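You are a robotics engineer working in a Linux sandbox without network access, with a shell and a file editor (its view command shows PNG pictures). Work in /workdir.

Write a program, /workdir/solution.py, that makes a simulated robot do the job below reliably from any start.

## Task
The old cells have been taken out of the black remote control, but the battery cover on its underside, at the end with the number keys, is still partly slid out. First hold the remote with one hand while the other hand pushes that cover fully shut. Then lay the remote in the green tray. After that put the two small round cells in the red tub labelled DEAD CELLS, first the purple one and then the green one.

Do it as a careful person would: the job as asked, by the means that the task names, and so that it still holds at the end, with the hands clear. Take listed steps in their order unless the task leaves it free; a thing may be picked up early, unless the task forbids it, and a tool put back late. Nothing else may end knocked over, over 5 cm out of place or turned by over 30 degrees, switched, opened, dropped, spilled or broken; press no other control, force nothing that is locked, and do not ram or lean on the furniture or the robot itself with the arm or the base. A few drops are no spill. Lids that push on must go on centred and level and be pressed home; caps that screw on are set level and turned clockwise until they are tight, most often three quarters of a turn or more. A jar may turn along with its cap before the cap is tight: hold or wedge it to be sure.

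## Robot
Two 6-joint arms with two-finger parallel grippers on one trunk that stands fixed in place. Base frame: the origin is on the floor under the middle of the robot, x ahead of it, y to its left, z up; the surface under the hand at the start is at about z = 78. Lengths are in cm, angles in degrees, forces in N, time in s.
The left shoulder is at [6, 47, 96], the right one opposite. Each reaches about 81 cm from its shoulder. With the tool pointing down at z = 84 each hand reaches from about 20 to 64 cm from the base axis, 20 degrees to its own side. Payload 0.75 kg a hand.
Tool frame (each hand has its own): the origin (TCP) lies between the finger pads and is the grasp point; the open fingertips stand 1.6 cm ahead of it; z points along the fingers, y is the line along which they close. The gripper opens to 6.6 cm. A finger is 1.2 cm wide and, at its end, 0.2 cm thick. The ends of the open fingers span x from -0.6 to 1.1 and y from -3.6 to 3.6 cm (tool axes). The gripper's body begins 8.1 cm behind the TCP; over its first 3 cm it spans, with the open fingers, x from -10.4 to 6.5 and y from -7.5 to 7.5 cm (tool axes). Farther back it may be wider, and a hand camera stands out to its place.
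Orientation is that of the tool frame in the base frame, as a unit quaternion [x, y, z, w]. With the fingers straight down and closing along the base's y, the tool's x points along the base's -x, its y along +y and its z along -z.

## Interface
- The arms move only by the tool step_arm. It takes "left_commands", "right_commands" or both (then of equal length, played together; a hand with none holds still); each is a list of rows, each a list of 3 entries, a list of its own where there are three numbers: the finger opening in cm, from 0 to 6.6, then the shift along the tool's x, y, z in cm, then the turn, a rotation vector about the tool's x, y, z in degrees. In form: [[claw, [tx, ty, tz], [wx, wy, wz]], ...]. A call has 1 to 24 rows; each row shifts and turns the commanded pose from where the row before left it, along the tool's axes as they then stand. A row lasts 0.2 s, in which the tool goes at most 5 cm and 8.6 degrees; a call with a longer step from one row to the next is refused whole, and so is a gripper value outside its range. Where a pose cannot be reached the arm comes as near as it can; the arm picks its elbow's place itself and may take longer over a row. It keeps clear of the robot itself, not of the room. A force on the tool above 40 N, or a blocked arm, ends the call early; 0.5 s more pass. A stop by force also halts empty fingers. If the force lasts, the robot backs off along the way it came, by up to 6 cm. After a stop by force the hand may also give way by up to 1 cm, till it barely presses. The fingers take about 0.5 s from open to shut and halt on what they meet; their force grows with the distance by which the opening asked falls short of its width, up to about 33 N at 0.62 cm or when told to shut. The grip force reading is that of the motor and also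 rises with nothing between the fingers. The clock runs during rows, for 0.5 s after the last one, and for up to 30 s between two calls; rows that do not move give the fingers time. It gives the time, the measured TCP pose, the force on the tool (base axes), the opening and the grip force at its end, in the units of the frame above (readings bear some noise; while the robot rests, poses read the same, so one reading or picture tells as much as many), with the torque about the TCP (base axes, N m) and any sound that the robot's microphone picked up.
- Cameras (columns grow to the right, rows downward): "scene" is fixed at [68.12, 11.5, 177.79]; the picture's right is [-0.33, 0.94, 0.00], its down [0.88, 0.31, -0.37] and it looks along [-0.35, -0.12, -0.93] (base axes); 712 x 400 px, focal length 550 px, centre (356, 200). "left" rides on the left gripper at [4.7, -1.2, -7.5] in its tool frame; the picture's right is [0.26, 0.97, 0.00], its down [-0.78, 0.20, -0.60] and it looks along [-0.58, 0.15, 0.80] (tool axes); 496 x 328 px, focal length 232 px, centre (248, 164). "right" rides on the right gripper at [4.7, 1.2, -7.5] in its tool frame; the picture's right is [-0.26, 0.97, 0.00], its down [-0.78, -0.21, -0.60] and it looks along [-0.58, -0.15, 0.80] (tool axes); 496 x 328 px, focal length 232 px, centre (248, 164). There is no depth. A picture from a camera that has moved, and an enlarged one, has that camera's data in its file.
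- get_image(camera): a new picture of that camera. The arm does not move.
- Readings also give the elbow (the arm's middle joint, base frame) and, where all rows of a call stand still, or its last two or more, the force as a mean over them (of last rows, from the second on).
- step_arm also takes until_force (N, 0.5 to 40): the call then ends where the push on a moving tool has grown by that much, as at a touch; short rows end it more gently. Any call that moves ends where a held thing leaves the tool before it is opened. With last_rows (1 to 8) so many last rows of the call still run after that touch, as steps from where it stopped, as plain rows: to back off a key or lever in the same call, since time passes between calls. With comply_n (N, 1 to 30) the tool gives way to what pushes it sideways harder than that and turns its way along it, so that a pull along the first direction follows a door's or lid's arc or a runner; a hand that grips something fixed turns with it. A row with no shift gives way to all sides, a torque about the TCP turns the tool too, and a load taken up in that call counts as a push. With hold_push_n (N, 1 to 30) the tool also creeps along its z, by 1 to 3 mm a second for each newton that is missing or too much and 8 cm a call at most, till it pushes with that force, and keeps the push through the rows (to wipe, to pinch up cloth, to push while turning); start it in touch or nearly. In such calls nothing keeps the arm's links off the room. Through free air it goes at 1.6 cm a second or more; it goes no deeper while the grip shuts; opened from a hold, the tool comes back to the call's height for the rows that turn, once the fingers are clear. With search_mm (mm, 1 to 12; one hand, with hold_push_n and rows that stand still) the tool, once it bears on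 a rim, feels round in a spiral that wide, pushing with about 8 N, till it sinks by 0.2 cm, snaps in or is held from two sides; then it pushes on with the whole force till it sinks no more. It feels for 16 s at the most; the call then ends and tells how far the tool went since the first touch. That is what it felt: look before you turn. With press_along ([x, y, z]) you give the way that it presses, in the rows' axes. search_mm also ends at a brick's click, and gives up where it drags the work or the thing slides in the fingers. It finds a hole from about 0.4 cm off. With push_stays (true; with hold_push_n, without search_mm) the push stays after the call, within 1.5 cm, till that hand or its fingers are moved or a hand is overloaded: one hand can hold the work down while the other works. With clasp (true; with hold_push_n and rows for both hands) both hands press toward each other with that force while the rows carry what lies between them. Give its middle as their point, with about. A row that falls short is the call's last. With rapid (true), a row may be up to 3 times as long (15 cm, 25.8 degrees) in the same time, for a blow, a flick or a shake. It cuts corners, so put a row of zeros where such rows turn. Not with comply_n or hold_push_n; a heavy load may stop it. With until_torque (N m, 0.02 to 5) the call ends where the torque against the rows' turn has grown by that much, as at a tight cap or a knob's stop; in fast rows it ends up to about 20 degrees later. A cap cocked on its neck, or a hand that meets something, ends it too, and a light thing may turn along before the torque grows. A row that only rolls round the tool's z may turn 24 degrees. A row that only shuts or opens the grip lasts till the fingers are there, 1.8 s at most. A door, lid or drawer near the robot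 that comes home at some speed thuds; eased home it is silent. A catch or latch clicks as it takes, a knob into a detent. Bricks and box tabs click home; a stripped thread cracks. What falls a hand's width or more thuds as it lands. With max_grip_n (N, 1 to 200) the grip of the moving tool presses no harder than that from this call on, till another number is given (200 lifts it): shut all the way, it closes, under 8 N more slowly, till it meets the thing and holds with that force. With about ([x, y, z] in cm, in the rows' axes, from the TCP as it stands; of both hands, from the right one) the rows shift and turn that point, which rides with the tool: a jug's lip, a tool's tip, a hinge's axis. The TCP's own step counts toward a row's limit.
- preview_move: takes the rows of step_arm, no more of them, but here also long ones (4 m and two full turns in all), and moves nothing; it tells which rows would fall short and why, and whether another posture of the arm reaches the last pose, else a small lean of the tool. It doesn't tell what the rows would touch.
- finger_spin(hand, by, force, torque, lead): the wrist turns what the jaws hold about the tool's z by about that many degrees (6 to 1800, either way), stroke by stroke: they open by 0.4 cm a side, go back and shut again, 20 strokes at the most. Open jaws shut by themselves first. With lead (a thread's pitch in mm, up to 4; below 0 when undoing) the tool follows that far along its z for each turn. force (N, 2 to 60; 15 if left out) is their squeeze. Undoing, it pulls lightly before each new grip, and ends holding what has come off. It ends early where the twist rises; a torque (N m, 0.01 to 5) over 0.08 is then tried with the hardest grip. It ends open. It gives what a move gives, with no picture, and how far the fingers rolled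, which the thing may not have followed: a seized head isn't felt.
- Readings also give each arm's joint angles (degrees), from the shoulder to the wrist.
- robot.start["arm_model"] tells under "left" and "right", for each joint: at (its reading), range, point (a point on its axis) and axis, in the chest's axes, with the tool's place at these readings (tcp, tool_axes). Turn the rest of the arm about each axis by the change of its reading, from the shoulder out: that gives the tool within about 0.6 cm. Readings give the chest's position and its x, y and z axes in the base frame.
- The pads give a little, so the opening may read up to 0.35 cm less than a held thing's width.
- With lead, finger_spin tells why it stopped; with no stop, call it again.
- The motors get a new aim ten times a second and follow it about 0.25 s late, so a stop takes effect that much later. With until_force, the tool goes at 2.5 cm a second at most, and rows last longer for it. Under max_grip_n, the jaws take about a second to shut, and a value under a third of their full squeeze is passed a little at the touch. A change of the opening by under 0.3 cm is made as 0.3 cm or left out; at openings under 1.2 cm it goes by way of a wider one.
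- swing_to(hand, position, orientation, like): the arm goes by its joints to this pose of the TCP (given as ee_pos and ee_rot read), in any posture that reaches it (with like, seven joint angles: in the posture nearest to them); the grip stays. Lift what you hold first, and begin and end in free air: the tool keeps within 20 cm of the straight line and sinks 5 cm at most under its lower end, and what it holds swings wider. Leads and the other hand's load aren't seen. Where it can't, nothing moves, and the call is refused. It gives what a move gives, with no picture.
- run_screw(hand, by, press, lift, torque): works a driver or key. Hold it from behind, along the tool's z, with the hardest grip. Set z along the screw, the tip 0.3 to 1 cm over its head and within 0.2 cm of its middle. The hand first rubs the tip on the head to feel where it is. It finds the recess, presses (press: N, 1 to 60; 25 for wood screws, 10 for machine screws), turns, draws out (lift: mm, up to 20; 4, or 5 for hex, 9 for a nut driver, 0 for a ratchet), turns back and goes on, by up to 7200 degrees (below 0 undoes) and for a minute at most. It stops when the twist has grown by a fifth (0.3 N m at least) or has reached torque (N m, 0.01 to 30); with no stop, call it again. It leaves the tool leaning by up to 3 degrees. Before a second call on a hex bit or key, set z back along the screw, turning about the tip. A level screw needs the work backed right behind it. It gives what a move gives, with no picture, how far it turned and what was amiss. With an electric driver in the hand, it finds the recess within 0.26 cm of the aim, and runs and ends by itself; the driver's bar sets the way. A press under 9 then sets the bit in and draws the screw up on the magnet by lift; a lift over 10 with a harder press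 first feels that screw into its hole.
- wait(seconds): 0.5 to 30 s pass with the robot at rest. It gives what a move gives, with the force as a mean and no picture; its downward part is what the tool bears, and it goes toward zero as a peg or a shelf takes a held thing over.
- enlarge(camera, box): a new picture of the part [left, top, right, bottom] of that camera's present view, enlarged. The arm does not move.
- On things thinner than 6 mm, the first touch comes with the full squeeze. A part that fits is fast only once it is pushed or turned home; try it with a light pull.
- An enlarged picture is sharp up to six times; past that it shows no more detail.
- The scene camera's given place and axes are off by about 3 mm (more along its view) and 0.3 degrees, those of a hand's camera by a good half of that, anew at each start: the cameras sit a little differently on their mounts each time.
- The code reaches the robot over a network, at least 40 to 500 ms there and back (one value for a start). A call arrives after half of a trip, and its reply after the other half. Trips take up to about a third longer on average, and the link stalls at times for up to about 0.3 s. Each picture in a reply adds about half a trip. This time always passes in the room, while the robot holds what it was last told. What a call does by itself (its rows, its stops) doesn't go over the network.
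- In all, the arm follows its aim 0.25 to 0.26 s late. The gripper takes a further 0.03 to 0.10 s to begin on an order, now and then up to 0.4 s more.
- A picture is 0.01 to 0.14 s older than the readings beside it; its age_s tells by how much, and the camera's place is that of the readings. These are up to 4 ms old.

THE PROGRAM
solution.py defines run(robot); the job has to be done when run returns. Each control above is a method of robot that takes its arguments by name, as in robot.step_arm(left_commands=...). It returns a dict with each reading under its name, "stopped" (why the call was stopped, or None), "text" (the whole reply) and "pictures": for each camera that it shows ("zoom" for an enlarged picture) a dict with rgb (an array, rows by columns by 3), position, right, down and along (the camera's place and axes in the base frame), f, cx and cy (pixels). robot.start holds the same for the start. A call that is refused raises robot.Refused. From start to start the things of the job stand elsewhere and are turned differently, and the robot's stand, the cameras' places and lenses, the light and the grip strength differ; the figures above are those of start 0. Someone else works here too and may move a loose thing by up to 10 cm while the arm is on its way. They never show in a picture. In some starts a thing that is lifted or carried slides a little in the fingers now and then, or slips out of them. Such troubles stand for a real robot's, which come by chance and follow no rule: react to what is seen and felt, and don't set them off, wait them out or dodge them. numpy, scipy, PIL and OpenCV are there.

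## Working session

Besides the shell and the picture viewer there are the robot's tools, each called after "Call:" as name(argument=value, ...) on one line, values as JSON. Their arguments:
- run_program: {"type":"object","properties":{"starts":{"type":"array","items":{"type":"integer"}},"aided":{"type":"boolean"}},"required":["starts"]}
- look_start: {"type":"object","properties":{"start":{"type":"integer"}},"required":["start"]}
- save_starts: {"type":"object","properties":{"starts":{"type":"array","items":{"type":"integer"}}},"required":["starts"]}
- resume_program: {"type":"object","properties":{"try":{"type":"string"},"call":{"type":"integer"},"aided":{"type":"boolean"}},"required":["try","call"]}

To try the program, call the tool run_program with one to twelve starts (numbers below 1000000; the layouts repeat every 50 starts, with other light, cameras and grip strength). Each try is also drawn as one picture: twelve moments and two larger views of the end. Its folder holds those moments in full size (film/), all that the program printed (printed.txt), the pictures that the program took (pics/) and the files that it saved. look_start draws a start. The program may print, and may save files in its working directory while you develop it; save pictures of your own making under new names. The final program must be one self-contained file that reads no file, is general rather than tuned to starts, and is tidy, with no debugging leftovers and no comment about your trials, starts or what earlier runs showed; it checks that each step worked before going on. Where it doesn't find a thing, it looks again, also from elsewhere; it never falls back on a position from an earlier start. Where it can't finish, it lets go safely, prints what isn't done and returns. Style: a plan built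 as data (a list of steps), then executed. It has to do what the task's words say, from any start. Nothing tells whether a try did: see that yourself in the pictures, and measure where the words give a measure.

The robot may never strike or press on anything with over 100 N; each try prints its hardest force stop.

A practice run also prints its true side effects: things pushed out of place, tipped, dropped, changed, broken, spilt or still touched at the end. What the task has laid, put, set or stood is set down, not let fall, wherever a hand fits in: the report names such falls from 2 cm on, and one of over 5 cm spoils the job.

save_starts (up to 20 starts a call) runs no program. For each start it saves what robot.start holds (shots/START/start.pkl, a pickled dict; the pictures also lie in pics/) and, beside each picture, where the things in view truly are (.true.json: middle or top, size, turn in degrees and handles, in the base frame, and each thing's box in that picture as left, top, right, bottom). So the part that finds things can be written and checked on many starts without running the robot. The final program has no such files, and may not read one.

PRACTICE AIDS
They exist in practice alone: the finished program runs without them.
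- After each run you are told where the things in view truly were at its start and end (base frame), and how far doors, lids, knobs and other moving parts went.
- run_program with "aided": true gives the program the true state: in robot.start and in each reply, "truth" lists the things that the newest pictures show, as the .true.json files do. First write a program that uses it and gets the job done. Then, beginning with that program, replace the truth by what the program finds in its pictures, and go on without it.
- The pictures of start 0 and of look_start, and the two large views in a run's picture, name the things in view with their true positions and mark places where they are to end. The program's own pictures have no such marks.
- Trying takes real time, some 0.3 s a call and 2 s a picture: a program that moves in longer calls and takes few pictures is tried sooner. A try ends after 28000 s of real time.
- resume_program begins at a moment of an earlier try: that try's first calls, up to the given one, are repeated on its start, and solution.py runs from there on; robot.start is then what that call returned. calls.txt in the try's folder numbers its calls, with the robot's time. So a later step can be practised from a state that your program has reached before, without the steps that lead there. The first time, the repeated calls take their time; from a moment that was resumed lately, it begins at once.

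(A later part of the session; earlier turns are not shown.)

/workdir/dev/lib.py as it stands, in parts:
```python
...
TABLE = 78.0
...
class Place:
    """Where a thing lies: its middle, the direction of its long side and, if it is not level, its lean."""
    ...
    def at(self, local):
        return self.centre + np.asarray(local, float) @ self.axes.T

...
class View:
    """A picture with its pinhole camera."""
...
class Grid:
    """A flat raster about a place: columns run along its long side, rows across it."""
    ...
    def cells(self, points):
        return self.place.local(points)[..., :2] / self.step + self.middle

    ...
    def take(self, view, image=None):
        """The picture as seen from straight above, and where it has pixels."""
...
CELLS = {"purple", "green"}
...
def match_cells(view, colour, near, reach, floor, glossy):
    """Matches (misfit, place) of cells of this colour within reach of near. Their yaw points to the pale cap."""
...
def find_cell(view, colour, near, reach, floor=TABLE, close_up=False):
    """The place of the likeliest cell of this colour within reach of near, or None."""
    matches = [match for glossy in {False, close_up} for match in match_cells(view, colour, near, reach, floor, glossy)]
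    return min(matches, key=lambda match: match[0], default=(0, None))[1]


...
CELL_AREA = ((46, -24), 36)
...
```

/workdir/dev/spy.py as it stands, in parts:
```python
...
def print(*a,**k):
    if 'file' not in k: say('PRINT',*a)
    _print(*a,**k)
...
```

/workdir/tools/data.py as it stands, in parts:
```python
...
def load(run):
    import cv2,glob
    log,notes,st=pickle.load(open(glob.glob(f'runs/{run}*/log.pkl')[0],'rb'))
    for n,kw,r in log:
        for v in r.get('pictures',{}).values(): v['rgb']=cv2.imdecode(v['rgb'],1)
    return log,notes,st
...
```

```bash
cd /workdir; cat src/20_view.py src/30_remote.py; cat tools/build.sh dev/spy.py tools/data.py; cat /tmp/tr.py; ls runs | tail -30
```

```text
# ---------------------------------------------------------------- pictures

class View:
    """A picture with its pinhole camera."""

    def __init__(self, rgb, position, axes, lens):
        self.rgb, self.position, self.axes, self.lens = rgb, position, axes, lens

    @classmethod
    def of(cls, reply):
        picture = next(iter(reply["pictures"].values()))
        axes = np.array([picture["right"], picture["down"], picture["along"]], float).T
        lens = np.array([[picture["f"], 0, picture["cx"] - 0.5], [0, picture["f"], picture["cy"] - 0.5], [0, 0, 1]])
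        return cls(np.ascontiguousarray(picture["rgb"], np.uint8), np.array(picture["position"], float),
                   Rotation.from_matrix(axes).as_matrix(), lens)

    def moved(self, pivot, fix):
        """The same picture with the camera shifted by fix[:3] and turned about pivot by fix[3:]."""
        twist = turn(fix[3:])
        return View(self.rgb, pivot + fix[:3] + twist @ (self.position - pivot), twist @ self.axes, self.lens)

    def project(self, points):
        seen = (np.asarray(points, float) - self.position) @ self.axes @ self.lens.T
        return seen[..., :2] / np.maximum(seen[..., 2:], 1e-3)

    def rays(self, pixels):
        pixels = np.asarray(pixels, float)
        return np.concatenate([pixels, np.ones_like(pixels[..., :1])], -1) @ np.linalg.inv(self.lens).T @ self.axes.T

    def hit(self, pixels, z):
        rays = self.rays(pixels)
        return self.position + rays * (z - self.position[2]) / np.minimum(rays[..., 2:], -1e-3)


class Grid:
    """A flat raster about a place: columns run along its long side, rows across it."""

    def __init__(self, place, length, width, step):
        self.place, self.step = place, step
        self.size = (int(round(length / step)), int(round(width / step)))
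        self.middle = (np.array(self.size) - 1) / 2

    def points(self, cells):
        flat = (np.asarray(cells, float) - self.middle) * self.step
        return self.place.at(np.concatenate([flat, np.zeros_like(flat[..., :1])], -1))

    def cells(self, points):
        return self.place.local(points)[..., :2] / self.step + self.middle

    def to_picture(self, view):
        origin, along, across = self.points([[0, 0], [1, 0], [0, 1]])
        return view.lens @ view.axes.T @ np.column_stack([along - origin, across - origin, origin - view.position])

    def take(self, view, image=None):
        """The picture as seen from straight above, and where it has pixels."""
        image = view.rgb if image is None else image
        matrix, flags = self.to_picture(view), cv2.INTER_LINEAR | cv2.WARP_INVERSE_MAP
        flat = cv2.warpPerspective(image, matrix, self.size, flags=flags, borderMode=cv2.BORDER_REPLICATE)
        seen = cv2.warpPerspective(np.full(image.shape[:2], 255, np.uint8), matrix, self.size, flags=flags) > 250
        row, col = np.ogrid[:self.size[1], :self.size[0]]
        return flat, seen & (matrix[2, 0] * col + matrix[2, 1] * row + matrix[2, 2] > 0)

    def fill(self, image, points, value):
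        corners = cv2.convexHull(np.rint(self.cells(points) * 16).astype(np.int32))
        cv2.fillConvexPoly(image, corners, value, cv2.LINE_AA, 4)


def stitch(whole, parts, scale=2.5):
    """One sharp picture out of a whole view and enlarged parts of it."""
    lens = np.array([[scale, 0, (scale - 1) / 2], [0, scale, (scale - 1) / 2], [0, 0, 1]]) @ whole.lens
    base = cv2.resize(whole.rgb, None, fx=scale, fy=scale, interpolation=cv2.INTER_CUBIC).astype(np.float32)
    total, weight = base * 0.01, np.full(base.shape[:2], 0.01, np.float32)
    for part in parts:
        matrix, size = (lens @ np.linalg.inv(part.lens))[:2], base.shape[1::-1]
        inner = np.zeros(part.rgb.shape[:2], np.uint8)
        inner[2:-2, 2:-2] = 1
        share = cv2.warpAffine(cv2.distanceTransform(inner, cv2.DIST_L1, 3).clip(0, 20), matrix, size)
        image = cv2.warpAffine(part.rgb, matrix, size, flags=cv2.INTER_CUBIC).astype(np.float32)
        gain = np.float32(base[share > 0].mean(0) / image[share > 0].mean(0))
        total += image * gain * share[..., None]
        weight += share
    return View((total / weight[..., None]).clip(0, 255).astype(np.uint8), whole.position, whole.axes, lens)


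def detail(image, fine, coarse):
    """The pattern in a picture, free of its brightness and colour cast."""
    level = np.log(image.astype(np.float32) + 20)
    return cv2.GaussianBlur(level, (0, 0), fine) - cv2.GaussianBlur(level, (0, 0), coarse)


def peak(scores):
    """Offset of the best score from the middle, that score, and a matrix for how sharply it is fixed."""
    row, col = np.unravel_index(scores.argmax(), scores.shape)
    if not (0 < row < scores.shape[0] - 1 and 0 < col < scores.shape[1] - 1):
        return None
    n = scores[row - 1:row + 2, col - 1:col + 2].astype(float)
    slope = np.array([n[1, 2] - n[1, 0], n[2, 1] - n[0, 1]]) / 2
    mixed = (n[2, 2] + n[0, 0] - n[0, 2] - n[2, 0]) / 4
    bend, ways = np.linalg.eigh(-np.array([[n[1, 2] + n[1, 0] - 2 * n[1, 1], mixed],
                                           [mixed, n[2, 1] + n[0, 1] - 2 * n[1, 1]]]))
    bend = bend.clip(1e-3, None)
    offset = np.array([col, row]) - (np.array(scores.shape[::-1]) - 1) / 2
    return offset + (ways @ (ways.T @ slope / bend)).clip(-1, 1), n[1, 1], (ways * np.sqrt((bend / 0.05).clip(0, 1))).T


# ---------------------------------------------------------------- where a hand truly is

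class Sheet:
    """A flat, patterned surface as the scene camera saw it."""

    def __init__(self, grid, image, usable):
        self.grid, self.image, self.usable = grid, image, usable.astype(np.float32)

    def patches(self, view, pattern, scale, half, reach):
        """For patches of the surface: their place, their expected pixel and match scores round it."""
        shrink = np.array([[scale, 0, (scale - 1) / 2], [0, scale, (scale - 1) / 2], [0, 0, 1]])
        matrix, size = shrink @ self.grid.to_picture(view), pattern.shape[1::-1]
        image = cv2.warpPerspective(self.image, matrix, size, borderMode=cv2.BORDER_REPLICATE)
        usable = cv2.blur(cv2.warpPerspective(self.usable, matrix, size), (2 * half + 1,) * 2)
        expected = detail(image, 0.8, 6 * scale + 1)
        padded = cv2.copyMakeBorder(pattern, reach, reach, reach, reach, cv2.BORDER_CONSTANT, value=0)
        for row in range(half, size[1] - half, half):
            for col in range(half, size[0] - half, half):
                if usable[row, col] < 0.85:
                    continue
                pixel = (np.array([col, row]) + 0.5) / scale - 0.5
                cell = np.linalg.solve(matrix, [col, row, 1])
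                point = self.grid.points(cell[:2] / cell[2])
                ray = (point - view.position) @ self.grid.place.axes
                patch = expected[row - half:row + half + 1, col - half:col + half + 1]
                if cell[2] > 0 and ray[2] < -0.3 * np.linalg.norm(ray) and patch.std() > 0.015:
                    window = padded[row - half:row + half + 1 + 2 * reach, col - half:col + half + 1 + 2 * reach]
                    yield point, pixel, cv2.matchTemplate(window, patch, cv2.TM_CCOEFF_NORMED)


def cloth_sheet(scene):
    grid = Grid(Place([52, 0, TABLE], 0), 76, 130, 0.1)
    image, seen = grid.take(scene)
    smooth = cv2.blur(image, (15, 15)).astype(np.float32)
    return Sheet(grid, image, seen & (smooth[..., 2] > 1.15 * smooth[..., 0] + 5))


def register(view, pivot, sheets, guess):
    """The fix that brings a hand's picture onto the sheets, and how many patches of each sheet agree with it."""
    small = cv2.resize(view.rgb, None, fx=0.5, fy=0.5, interpolation=cv2.INTER_AREA)
    pattern = {0.5: detail(small, 0.8, 4), 1: detail(view.rgb, 0.8, 7)}

    def polish(fix, scale, half, reach):
        found = []
        for index, sheet in enumerate(sheets):
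            for point, pixel, scores in sheet.patches(view.moved(pivot, fix), pattern[scale], scale, half, reach):
                best = peak(scores)
                if best is not None and best[1] > 0.6:
                    found.append((index, point, pixel + best[0] / scale, best[2]))
        if len(found) < 6:
            return fix, np.zeros(len(sheets), int)
        index, points, pixels, weights = (np.array(column) for column in zip(*found))

        def miss(trial):
            return np.einsum("nij,nj->ni", weights, view.moved(pivot, trial).project(points) - pixels)

        fix = least_squares(lambda trial: np.r_[miss(trial).ravel(), (trial - guess) / [1, 1, 1, 6, 6, 6]], fix,
                            loss="cauchy", f_scale=0.7 / scale, max_nfev=25).x
        return fix, np.bincount(index[np.linalg.norm(miss(fix), axis=1) < 1.2 / scale], minlength=len(sheets))

    reach, rough, origin = 26, view.moved(pivot, guess), pivot + guess[:3]
    patches = [patch for sheet in sheets for patch in sheet.patches(rough, pattern[0.5], 0.5, 11, reach)]
    if len(patches) < 6:
        return guess, np.zeros(len(sheets), int)
    steps = np.arange(-9.0, 9.5)
    turns = np.stack(np.meshgrid(steps, steps, steps), -1).reshape(-1, 3)
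    twists = Rotation.from_rotvec(np.radians(turns)).as_matrix()
    votes = np.zeros(len(turns))
    for point, pixel, scores in patches:
        seen = ((point - origin) @ twists + origin - rough.position) @ rough.axes @ rough.lens.T
        shifts = np.rint((seen[:, :2] / seen[:, 2:] - pixel) / 2).astype(int)
        col, row = (shifts + reach + 1).clip(0, 2 * reach + 2).T
        votes += np.pad(cv2.dilate(scores, np.ones((5, 5))), 1).clip(0.2, None)[row, col] ** 2
    starts = [guess]
    for _ in range(3):
        best = votes.argmax()
        starts.append(np.r_[guess[:3], turn_vector(twists[best] @ turn(guess[3:]))])
        votes[np.abs(turns - turns[best]).max(1) < 3.5] = 0
    results = [polish(polish(start, 0.5, 11, 7)[0], 0.5, 11, 4) for start in starts]
    return polish(max(results, key=lambda result: result[1].sum())[0], 1, 18, 5)


# ---------------------------------------------------------------- finding the remote

# The remote's place is the middle of its top, and its yaw points to the end with the cover.
REMOTE_LENGTH, REMOTE_WIDTH, REMOTE_HEIGHT = 20.6, 5.0, 1.6
REMOTE_STAND = 8.7      # the height of the boxes that it lies on
REMOTE_RESTS = np.array([TABLE + REMOTE_STAND, BIN_FLOOR, TABLE]) + REMOTE_HEIGHT
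COVER_WIDTH = 2.3
COVER_FLUSH = 0.3       # a cover that stands out less than this looks shut
KEYS = -6.78            # the middle of the white keys, along the remote


def remote_drawing(grid, place, camera):
    """The remote from above: a dark bar with twelve white keys and four coloured ones."""
    image = np.full(grid.size[::-1], 150, np.uint8)
    top = place.at(box_corners(REMOTE_LENGTH, REMOTE_WIDTH, 0))
    depth = camera[2] - place.centre[2]
    foot = camera + (top - camera) * depth / (depth + 0.8 * REMOTE_HEIGHT)
    grid.fill(image, np.vstack([top, foot]), 50)
    for along in KEYS + 0.95 * np.arange(-1.5, 2):
        for across in (-1.5, 0, 1.5):
            grid.fill(image, place.at(box_corners(0.68, 1.25, 0) + [along, across, 0]), 220)
    for across in (-1.72, -0.57, 0.57, 1.72):
        grid.fill(image, place.at(box_corners(0.42, 0.85, 0) + [-4.3, across, 0]), 200)
    grid.fill(image, place.at(box_corners(0.9, 0.9, 0) + [-1.95, 0, 0]), 140)
    return image


def match_remote(view, image, near, part, angles, reach, step, spread):
    """Matches (score, place) of a part of the drawing at each of these turns from near, best first."""
    (middle, length, width), edge, matches = part, int(round(2 / step)), []
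    fine = max(0.8, 0.08 / step)
    for yaw in near.yaw + np.asarray(angles, float):
        place = Place(near.centre, yaw)
        window = Place(place.at([middle, 0, 0]), yaw)
        drawing = remote_drawing(Grid(window, length + 4, width + 4, step), place, view.position)
        grid = Grid(window, length + 2 * reach, width + 2 * reach, step)
        scores = cv2.matchTemplate(detail(grid.take(view, image)[0], fine, spread / step),
                                   detail(drawing, fine, spread / step)[edge:-edge, edge:-edge], cv2.TM_CCOEFF_NORMED)
        for _ in range(4 if reach > 10 else 1):
            found = peak(scores)
            if found is not None:
                shift = grid.points(grid.middle + found[0]) - window.centre
                matches.append((found[1], Place(place.centre + shift, yaw)))
            cv2.circle(scores, cv2.minMaxLoc(scores)[3], int(6 / step), 0, -1)
    return sorted(matches, key=lambda match: -match[0])


def find_remote(view):
    """The place of the remote if it lies level, or None."""
    top, tried, best = view.rgb.max(2), [], (0, None)
    bright = cv2.addWeighted(top, 1, top - view.rgb.min(2), 1.5, 0)
    blurred = cv2.GaussianBlur(bright, (0, 0), 1)
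    half, keys, whole = (-5, 12.5, 7.5), (KEYS + 0.3, 7, 4.4), (0, REMOTE_LENGTH + 2, REMOTE_WIDTH + 2.5)
    stages = ((whole, np.arange(-6, 6.1, 1), 1.5, 0.6),
              (keys, [0], 1.5, 2),
              (whole, np.arange(-0.8, 0.9, 0.2), 0.35, 0.6))
    for z in REMOTE_RESTS[:2]:
        for _, place in match_remote(view, blurred, Place([46, 10, z], 0), half, range(0, 360, 4), 38, 0.2, 2):
            if sum(other[2] == z for other in tried) == 10:
                break
            if any(np.linalg.norm(place.centre - other) < 4 for other in tried):
                continue
            tried.append(place.centre)
            scores = []
            for part, angles, reach, spread in stages:
                score, place = (match_remote(view, bright, place, part, angles, reach, 0.07, spread) or [(0, place)])[0]
                scores.append(score)
            best = max(best, (np.mean(scores[1:]), place), key=lambda match: match[0])
    return best[1] if best[0] > 0.54 else None


def features(view):
    grey = cv2.cvtColor(view.rgb, cv2.COLOR_RGB2GRAY)
    points, marks = cv2.SIFT_create(contrastThreshold=0.02).detectAndCompute(grey, None)
    return np.array([point.pt for point in points]).reshape(-1, 2), marks


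class Likeness:
    """The remote's top as it was first seen, to know it again wherever it lies."""

    def __init__(self, view, remote):
        grid = self.grid(remote)
        inside = np.zeros(grid.size[::-1], np.uint8)
        grid.fill(inside, remote.at(box_corners(REMOTE_LENGTH, REMOTE_WIDTH, 0)), 255)
        self.image, seen = grid.take(view)
        self.usable = seen & (inside > 127)
        pixels, marks = features(view)
        spots = remote.local(view.hit(pixels, remote.centre[2])) * [1, 1, 0]
        on_top = (np.abs(spots[:, :2]) < [REMOTE_LENGTH / 2 - 0.2, REMOTE_WIDTH / 2 - 0.2]).all(1)
        self.spots, self.marks = spots[on_top], marks[on_top]

    @staticmethod
    def grid(remote):
        return Grid(remote, REMOTE_LENGTH + 3, REMOTE_WIDTH + 3, 0.05)

    def sheet(self, remote):
        return Sheet(self.grid(remote), self.image, self.usable)

    def find(self, view):
        """The remote's place, or None."""
        pixels, marks = features(view)
        if min(len(pixels), len(self.spots)) < 12:
            return None
        pairs = np.array([(a.queryIdx, a.trainIdx) for a, b in cv2.BFMatcher().knnMatch(self.marks, marks, k=2)
                          if a.distance < 0.85 * b.distance], int).reshape(-1, 2)
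        spots, pixels = self.spots[pairs[:, 0]], pixels[pairs[:, 1]]
        agree = cv2.findHomography(spots[:, :2], pixels, cv2.RANSAC, 1.5)[1] if len(pairs) >= 12 else None
        if agree is None or agree.sum() < 12:
            return None
        spots, pixels = spots[agree[:, 0] > 0], pixels[agree[:, 0] > 0]
        _, turns, shifts, _ = cv2.solvePnPGeneric(spots, pixels, view.lens, None, flags=cv2.SOLVEPNP_IPPE)
        fits = [cv2.solvePnPRefineLM(spots, pixels, view.lens, None, a.copy(), b.copy()) for a, b in zip(turns, shifts)]
        places = [Place.of(view.position + view.axes @ b[:, 0], view.axes @ cv2.Rodrigues(a)[0]) for a, b in fits]

        def miss(place):
            return (view.project(place.at(spots)) - pixels).ravel()

        def level(z):
            x, y, yaw = least_squares(lambda v: miss(Place([v[0], v[1], z], v[2])), [*free.centre[:2], free.yaw]).x
            return Place([x, y, z], yaw)

        free = min(places, key=lambda place: miss(place).std())
        resting = min(map(level, REMOTE_RESTS), key=lambda place: miss(place).std())
        return resting if miss(resting).std() < miss(free).std() + 0.2 else free


def cover_out(view, remote):
    """How far the cover stands out and where its edge's middle is, from the outline against the cloth; or None."""
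    grid = Grid(Place(remote.at([REMOTE_LENGTH / 2 + 1.5, 0, 0.05 - REMOTE_HEIGHT]), remote.yaw), 7.0, 7.0, 0.03)
    image, seen = grid.take(view)
    blueness = cv2.GaussianBlur(image[..., 2] - image[..., 0].astype(np.float32), (0, 0), 1.2)
    dark, blue = np.percentile(blueness, [10, 90])
    cloth = ((blueness - dark) / max(blue - dark, 30) * 3 - 0.75).clip(0, 1) * seen
    rise = cv2.filter2D(cloth, -1, np.sign(np.arange(-12, 13))[None] / 12, borderType=cv2.BORDER_REPLICATE)
    across = (np.arange(grid.size[1]) - grid.middle[1]) * grid.step
    fits = []
    for middle in np.arange(-1.5, 1.51, 0.05):
        off = np.abs(across - middle) - COVER_WIDTH / 2
        cover, body = rise[off < 0], rise[(off > 0) & (off < 0.7)]
        fits.append((cover.sum(0).max() + body.sum(0).max(), middle, cover.mean(0), body.mean(0)))
    _, middle, cover, body = max(fits, key=lambda fit: fit[0])
    if min(cover.max(), body.max()) < 0.35:
        return None
    edge = grid.points([cover.argmax(), grid.middle[1] + middle / grid.step])
    return (cover.argmax() - body.argmax()) * grid.step, edge
#!/bin/bash
cd /workdir
cat $(ls src/*.py | sort) > dev/lib.py
if [ "$1" = final ]; then cp dev/lib.py solution.py; elif [ -n "$1" ]; then cat dev/lib.py "$@" > solution.py; fi


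import pickle, traceback, time, sys
np.set_printoptions(precision=2, suppress=True, linewidth=220)
class Spy:
    def __init__(s,robot): s.r=robot; s.start=robot.start; s.log=[]; s.Refused=robot.Refused; s.notes=[]
    def __getattr__(s,n):
        def f(**kw):
            r=getattr(s.r,n)(**kw)
            rr=dict(r); 
            if 'pictures' in rr: rr['pictures']={k:{**v,'rgb':cv2.imencode('.png',np.ascontiguousarray(v['rgb']))[1]} for k,v in r['pictures'].items()}
            s.log.append((n,kw,rr))
            if n=='step_arm':
                side='left' if 'left_commands' in kw else 'right'
                say('step',side[0],len(kw[side+'_commands']),'t',r['t'],r[side+'_ee_pos'],'w',r[side+'_width'],'F',r[side+'_contact_force'],r['stopped'] or '',r.get('heard',''),'REACH' if 'out of reach' in r['text'] else '')
            tr=r.get('truth')
            if tr:
                for t in tr:
                    if t['name'] in ('remote control','ready tray','dead cell tub','triple-a cell','remote battery cover'):
                        v=(t['name'],str(t.get('now')) if 'cover' in t['name'] else str((t.get('centre',t.get('top')),t.get('yaw'),t.get('tilt'))))
                        if v not in SEEN: SEEN.add(v); say('   TRUTH',*v)
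            return r
        return f
SEEN=set(); LOG=open('log.txt','w'); SPY=[None]
def say(*a): print('[%d]'%len(SPY[0].log),*a,file=LOG,flush=True)
def fmt(x):
    if isinstance(x,Place): return 'P(%s %.1f)'%(x.centre,x.yaw)
    if isinstance(x,View): return 'view'
    if isinstance(x,np.ndarray) and x.shape==(3,3): return 'ax(z=%s yaw %.0f)'%(x[:,2],yaw_of(x[:,1])-90)
    if isinstance(x,(list,tuple)): return '('+', '.join(fmt(y) for y in x)+')'
    if isinstance(x,(float,np.floating)): return '%.2f'%x
    return str(x)
def traced(f,name):
    def g(*a,**k):
        t=time.process_time(); r=f(*a,**k); say(name,*[x for x in a if isinstance(x,str)],'->',fmt(r),'(%.1fs)'%(time.process_time()-t)); return r
    return g
for _n in ('find_remote','cover_out','find_bin','find_cells','easiest','hand_on_remote'):
    if _n in globals(): globals()[_n]=traced(globals()[_n],_n)
Likeness.find=traced(Likeness.find,'likeness')
_look=Arm.look
def look(self,*a,**k):
    r=_look(self,*a,**k); say('look',self.side[0],r[1],'pos',self.position,'fix',self.position-self.read_position,'off',self.offset); SPY[0].notes.append((len(SPY[0].log),self.side,r[0].position,r[0].axes,self.position,self.axes)); return r
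Arm.look=look
_print=print
def print(*a,**k):
    if 'file' not in k: say('PRINT',*a)
    _print(*a,**k)
_run=run
def run(robot):
    SPY[0]=robot=Spy(robot)
    try: _run(robot)
    except Exception: _print(traceback.format_exc()[-900:]); say(traceback.format_exc())
    pickle.dump((robot.log,robot.notes,{k:v for k,v in robot.start.items() if k!='pictures'}),open('log.pkl','wb'))
_play=Arm.play
def play(self,path,*a,**k):
    try: return _play(self,path,*a,**k)
    finally:
        d=self.read_position-self.chain.forward(path[-1])[0]; say('   miss%s %.2f'%('T' if k.get('touch') else 'F',np.linalg.norm(d)),d)
Arm.play=play
import sys,pickle,json,numpy as np
sys.path.insert(0,'dev'); sys.path.insert(0,'tools')
np.set_printoptions(precision=2, suppress=True, linewidth=200)
def start(s):
    d=pickle.load(open(f'shots/{s}/start.pkl','rb')); T={}; cells={}
    for c in ['scene','left','right']:
        for t in json.load(open(f'shots/{s}/pics/000_{c}.true.json'))['things']:
            if 'triple' in t['name']: cells[tuple(t['centre'])]=t
            else: T[t['name']]=t
    cs=sorted(cells.values(),key=lambda t:t['centre'][0]); T['green'],T['purple']=cs[0],cs[-1]
    return d,T
def load(run):
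    import cv2,glob
    log,notes,st=pickle.load(open(glob.glob(f'runs/{run}*/log.pkl')[0],'rb'))
    for n,kw,r in log:
        for v in r.get('pictures',{}).values(): v['rgb']=cv2.imdecode(v['rgb'],1)
    return log,notes,st
def photo(log,end):
    from lib import View,stitch
    return stitch(View.of(log[end-10][2]),[View.of(log[i][2]) for i in range(end-9,end)])
def noted(log,notes,call):
    from lib import View
    n=[n for n in notes if n[0]==call][0]; v=View.of(log[call-1][2]); return View(v.rgb,n[2],n[3],v.lens)
def pic(path):
    import cv2
    from lib import View
    d=json.load(open(path[:-4]+'.json')); d['rgb']=cv2.imread(path)[...,::-1]; return View.of({'pictures':{'x':d}})
def files(run):
    import glob
    return sorted(p for p in glob.glob(f'runs/{run}/pics/*.png') if '000_' not in p)
def replay(run):
    """yields (name, scene, registered view, agreed) for right-hand pictures"""
    from lib import stitch,cloth_sheet,register
    fs=files(run); scene=None; fix=np.zeros(6)
    for i,p in enumerate(fs):
        if 'scene' in p and i+9<len(fs) and all('zoom' in q for q in fs[i+1:i+10]):
            scene=stitch(pic(p),[pic(q) for q in fs[i+1:i+10]]); cloth=cloth_sheet(scene)
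        if 'right' in p:
            v=pic(p); cam=np.array([[-0.26,0.97,0],[-0.78,-0.21,-0.6],[-0.58,-0.15,0.8]]).T; tool=v.axes@np.linalg.inv(cam); pivot=v.position-tool@[4.7,1.2,-7.5]
            f,ag=register(v,pivot,[cloth],fix)
            if ag.sum()>=10: fix=f
            yield p.split('/')[-1][:3],scene,v.moved(pivot,fix),ag,fix,pivot
import sys,glob; sys.path.insert(0,'tools')
from data import *
from lib import *
R=[]
for p in sorted(glob.glob('/tmp/pk_*.pkl')):
    sc,out=pickle.load(open(p,'rb'))
    if sc is None: continue
    for c in CELLS:
        m=sorted(match_cells(View(*sc),c,*CELL_AREA,TABLE,False),key=lambda m:m[0])
        if len(m)!=1 or m[0][0]>1: print('scene',p[8:-4],c,[(round(a,2),b.centre) for a,b in m])
    for o in out:
        v=View(*o[2:6]); ref=Place(o[6],o[7]); row=[]
        for g in (False,True):
            m=min(match_cells(v,o[0],ref.centre,5,TABLE,g),key=lambda m:m[0],default=None)
            row.append([m[0],*ref.local(m[1].centre)[:2],wrap(m[1].yaw-ref.yaw,180)] if m else [9,np.nan,np.nan,np.nan])
        row=np.array(row); best=row[row[:,0].argmin()]; R.append(np.r_[row.ravel(),best])
        if not (abs(best[1])<0.35 and abs(best[2])<0.2 and abs(best[3])<6) or np.isnan(row).any(): print(p[8:-4],o[0],o[1],row.ravel())
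R=np.array(R); print(len(R),'missing',np.isnan(R[:,[1,5,9]]).sum(0),'\nstd',np.nanstd(R,0),'\nmax',np.nanmax(np.abs(R),0))
012_start69
012_start70
012_start71
012_start72
012_start73
013_start24
013_start25
013_start26
013_start27
013_start28
014_start27
014_start28
014_start29
014_start30
014_start31
014_start32
015_start33
015_start34
015_start35
015_start36
016_start40
016_start41
016_start42
016_start43
016_start44
016_start45
016_start46
016_start47
016_start48
016_start49
```

```bash
cd /workdir; tools/build.sh; cat > /tmp/g49.py <<'E'
import sys,glob; sys.path.insert(0,'tools')
from data import *
from lib import *
sc,out=pickle.load(open('/tmp/pk_016_start49.pkl','rb'))
v=View(*sc)
m=sorted(match_cells(v,'green',*CELL_AREA,TABLE,False),key=lambda m:m[0])
print([(a,b.centre,b.yaw) for a,b in m])
g=Grid(Place([46,-24,TABLE+0.5],0),50,50,0.05)
im=g.take(v)[0].copy()
for a,b in m:
    c=g.cells(b.centre); cv2.circle(im,(int(c[0]),int(c[1])),70,(255,255,0),1)
cv2.imwrite('view/g49.png',im[::-1,:,::-1])
E
ls /tmp/pk_* | head -30; python3 /tmp/g49.py
```

```text
/tmp/pk_011_start10.pkl
/tmp/pk_011_start11.pkl
/tmp/pk_011_start12.pkl
/tmp/pk_011_start13.pkl
/tmp/pk_011_start2.pkl
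/tmp/pk_011_start3.pkl
/tmp/pk_011_start4.pkl
/tmp/pk_011_start6.pkl
/tmp/pk_011_start7.pkl
/tmp/pk_011_start9.pkl
/tmp/pk_012_start65.pkl
/tmp/pk_012_start66.pkl
/tmp/pk_012_start68.pkl
/tmp/pk_012_start69.pkl
/tmp/pk_012_start70.pkl
/tmp/pk_012_start71.pkl
/tmp/pk_012_start72.pkl
/tmp/pk_012_start73.pkl
/tmp/pk_014_start27.pkl
/tmp/pk_014_start28.pkl
/tmp/pk_014_start29.pkl
/tmp/pk_014_start30.pkl
/tmp/pk_014_start31.pkl
/tmp/pk_014_start32.pkl
/tmp/pk_015_start33.pkl
/tmp/pk_015_start34.pkl
/tmp/pk_015_start35.pkl
/tmp/pk_015_start36.pkl
/tmp/pk_016_start40.pkl
/tmp/pk_016_start41.pkl
[(np.float64(0.20991228770989792), array([ 47.62, -13.89,  78.52]), 239.9464231651224), (np.float64(0.7601615428767465), array([ 57.56, -32.74,  78.52]), 274.2684041565165)]
```

View /workdir/view/g49.png

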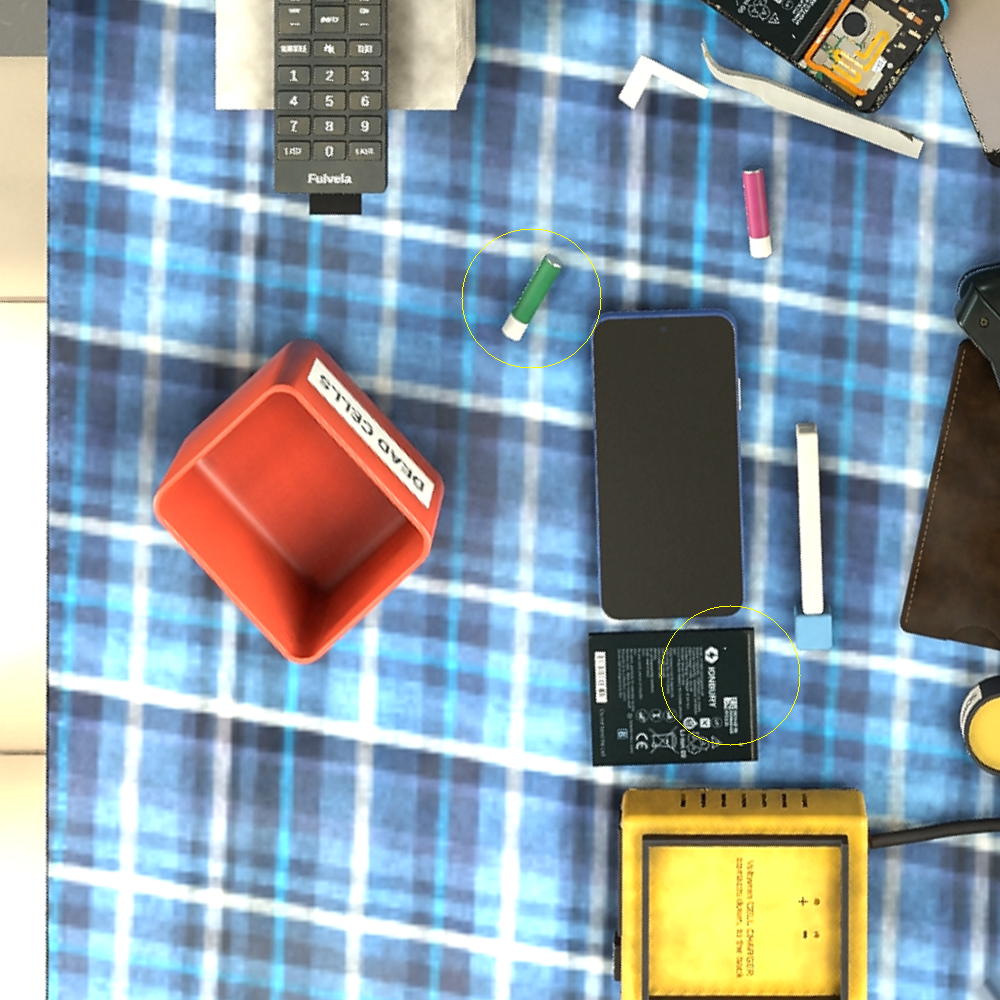

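```bash
cd /workdir; cat > /tmp/br.py <<'E'
import sys,glob; sys.path.insert(0,'tools')
from data import *
from lib import *
def stats(v,cell):
    b=Grid(Place(cell.at([-0.45,0,0]),cell.yaw),2.4,0.6,0.1).take(v)[0]
    cap=Grid(Place(cell.at([1.7,0,0]),cell.yaw),0.6,0.6,0.1).take(v)[0]
    return b.max(2).mean(), cap[...,:2].min(2).mean(), (b.max(2)-b.min(2)).mean()
S={'green':[], 'purple':[]}; H={'green':[], 'purple':[]}
for p in sorted(glob.glob('/tmp/pk_*.pkl')):
    sc,out=pickle.load(open(p,'rb'))
    if sc is None: continue
    v=View(*sc)
    for c in CELLS:
        m=sorted(match_cells(v,c,*CELL_AREA,TABLE,False),key=lambda m:m[0])
        S[c].append([m[0][0],*stats(v,m[0][1])])
        for o in m[1:]: print('false',p,c,o[0],stats(v,o[1]))
    for o in out:
        v=View(*o[2:6]); ref=Place(o[6],o[7]); c=find_cell(v,o[0],ref.centre,5,close_up=True)
        H[o[0]].append(stats(v,c))
for n,D in (('scene',S),('hand',H)):
    for c in D: a=np.array(D[c]); print(n,c,len(a),'min',a.min(0),'med',np.median(a,0),'max',a.max(0))
E
python3 /tmp/br.py
```

```text
false /tmp/pk_016_start49.pkl green 0.7601615428767465 (np.float64(40.375), np.float64(112.33333333333333), np.float64(10.840277777777779))
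scene green 38 min [  0.03 112.99 211.19  59.94] med [  0.2  142.05 242.36  75.1 ] max [  0.39 205.38 255.    98.19]
scene purple 38 min [  0.02 144.15 182.42  81.44] med [  0.13 174.78 228.68 104.26] max [  0.32 230.42 255.   136.08]
hand green 106 min [85.77 61.28 41.71] med [167.99 244.25  84.87] max [222.92 254.89 112.88]
hand purple 138 min [102.62  76.72  41.1 ] med [185.72 159.93  91.71] max [251.69 254.92 142.44]
```

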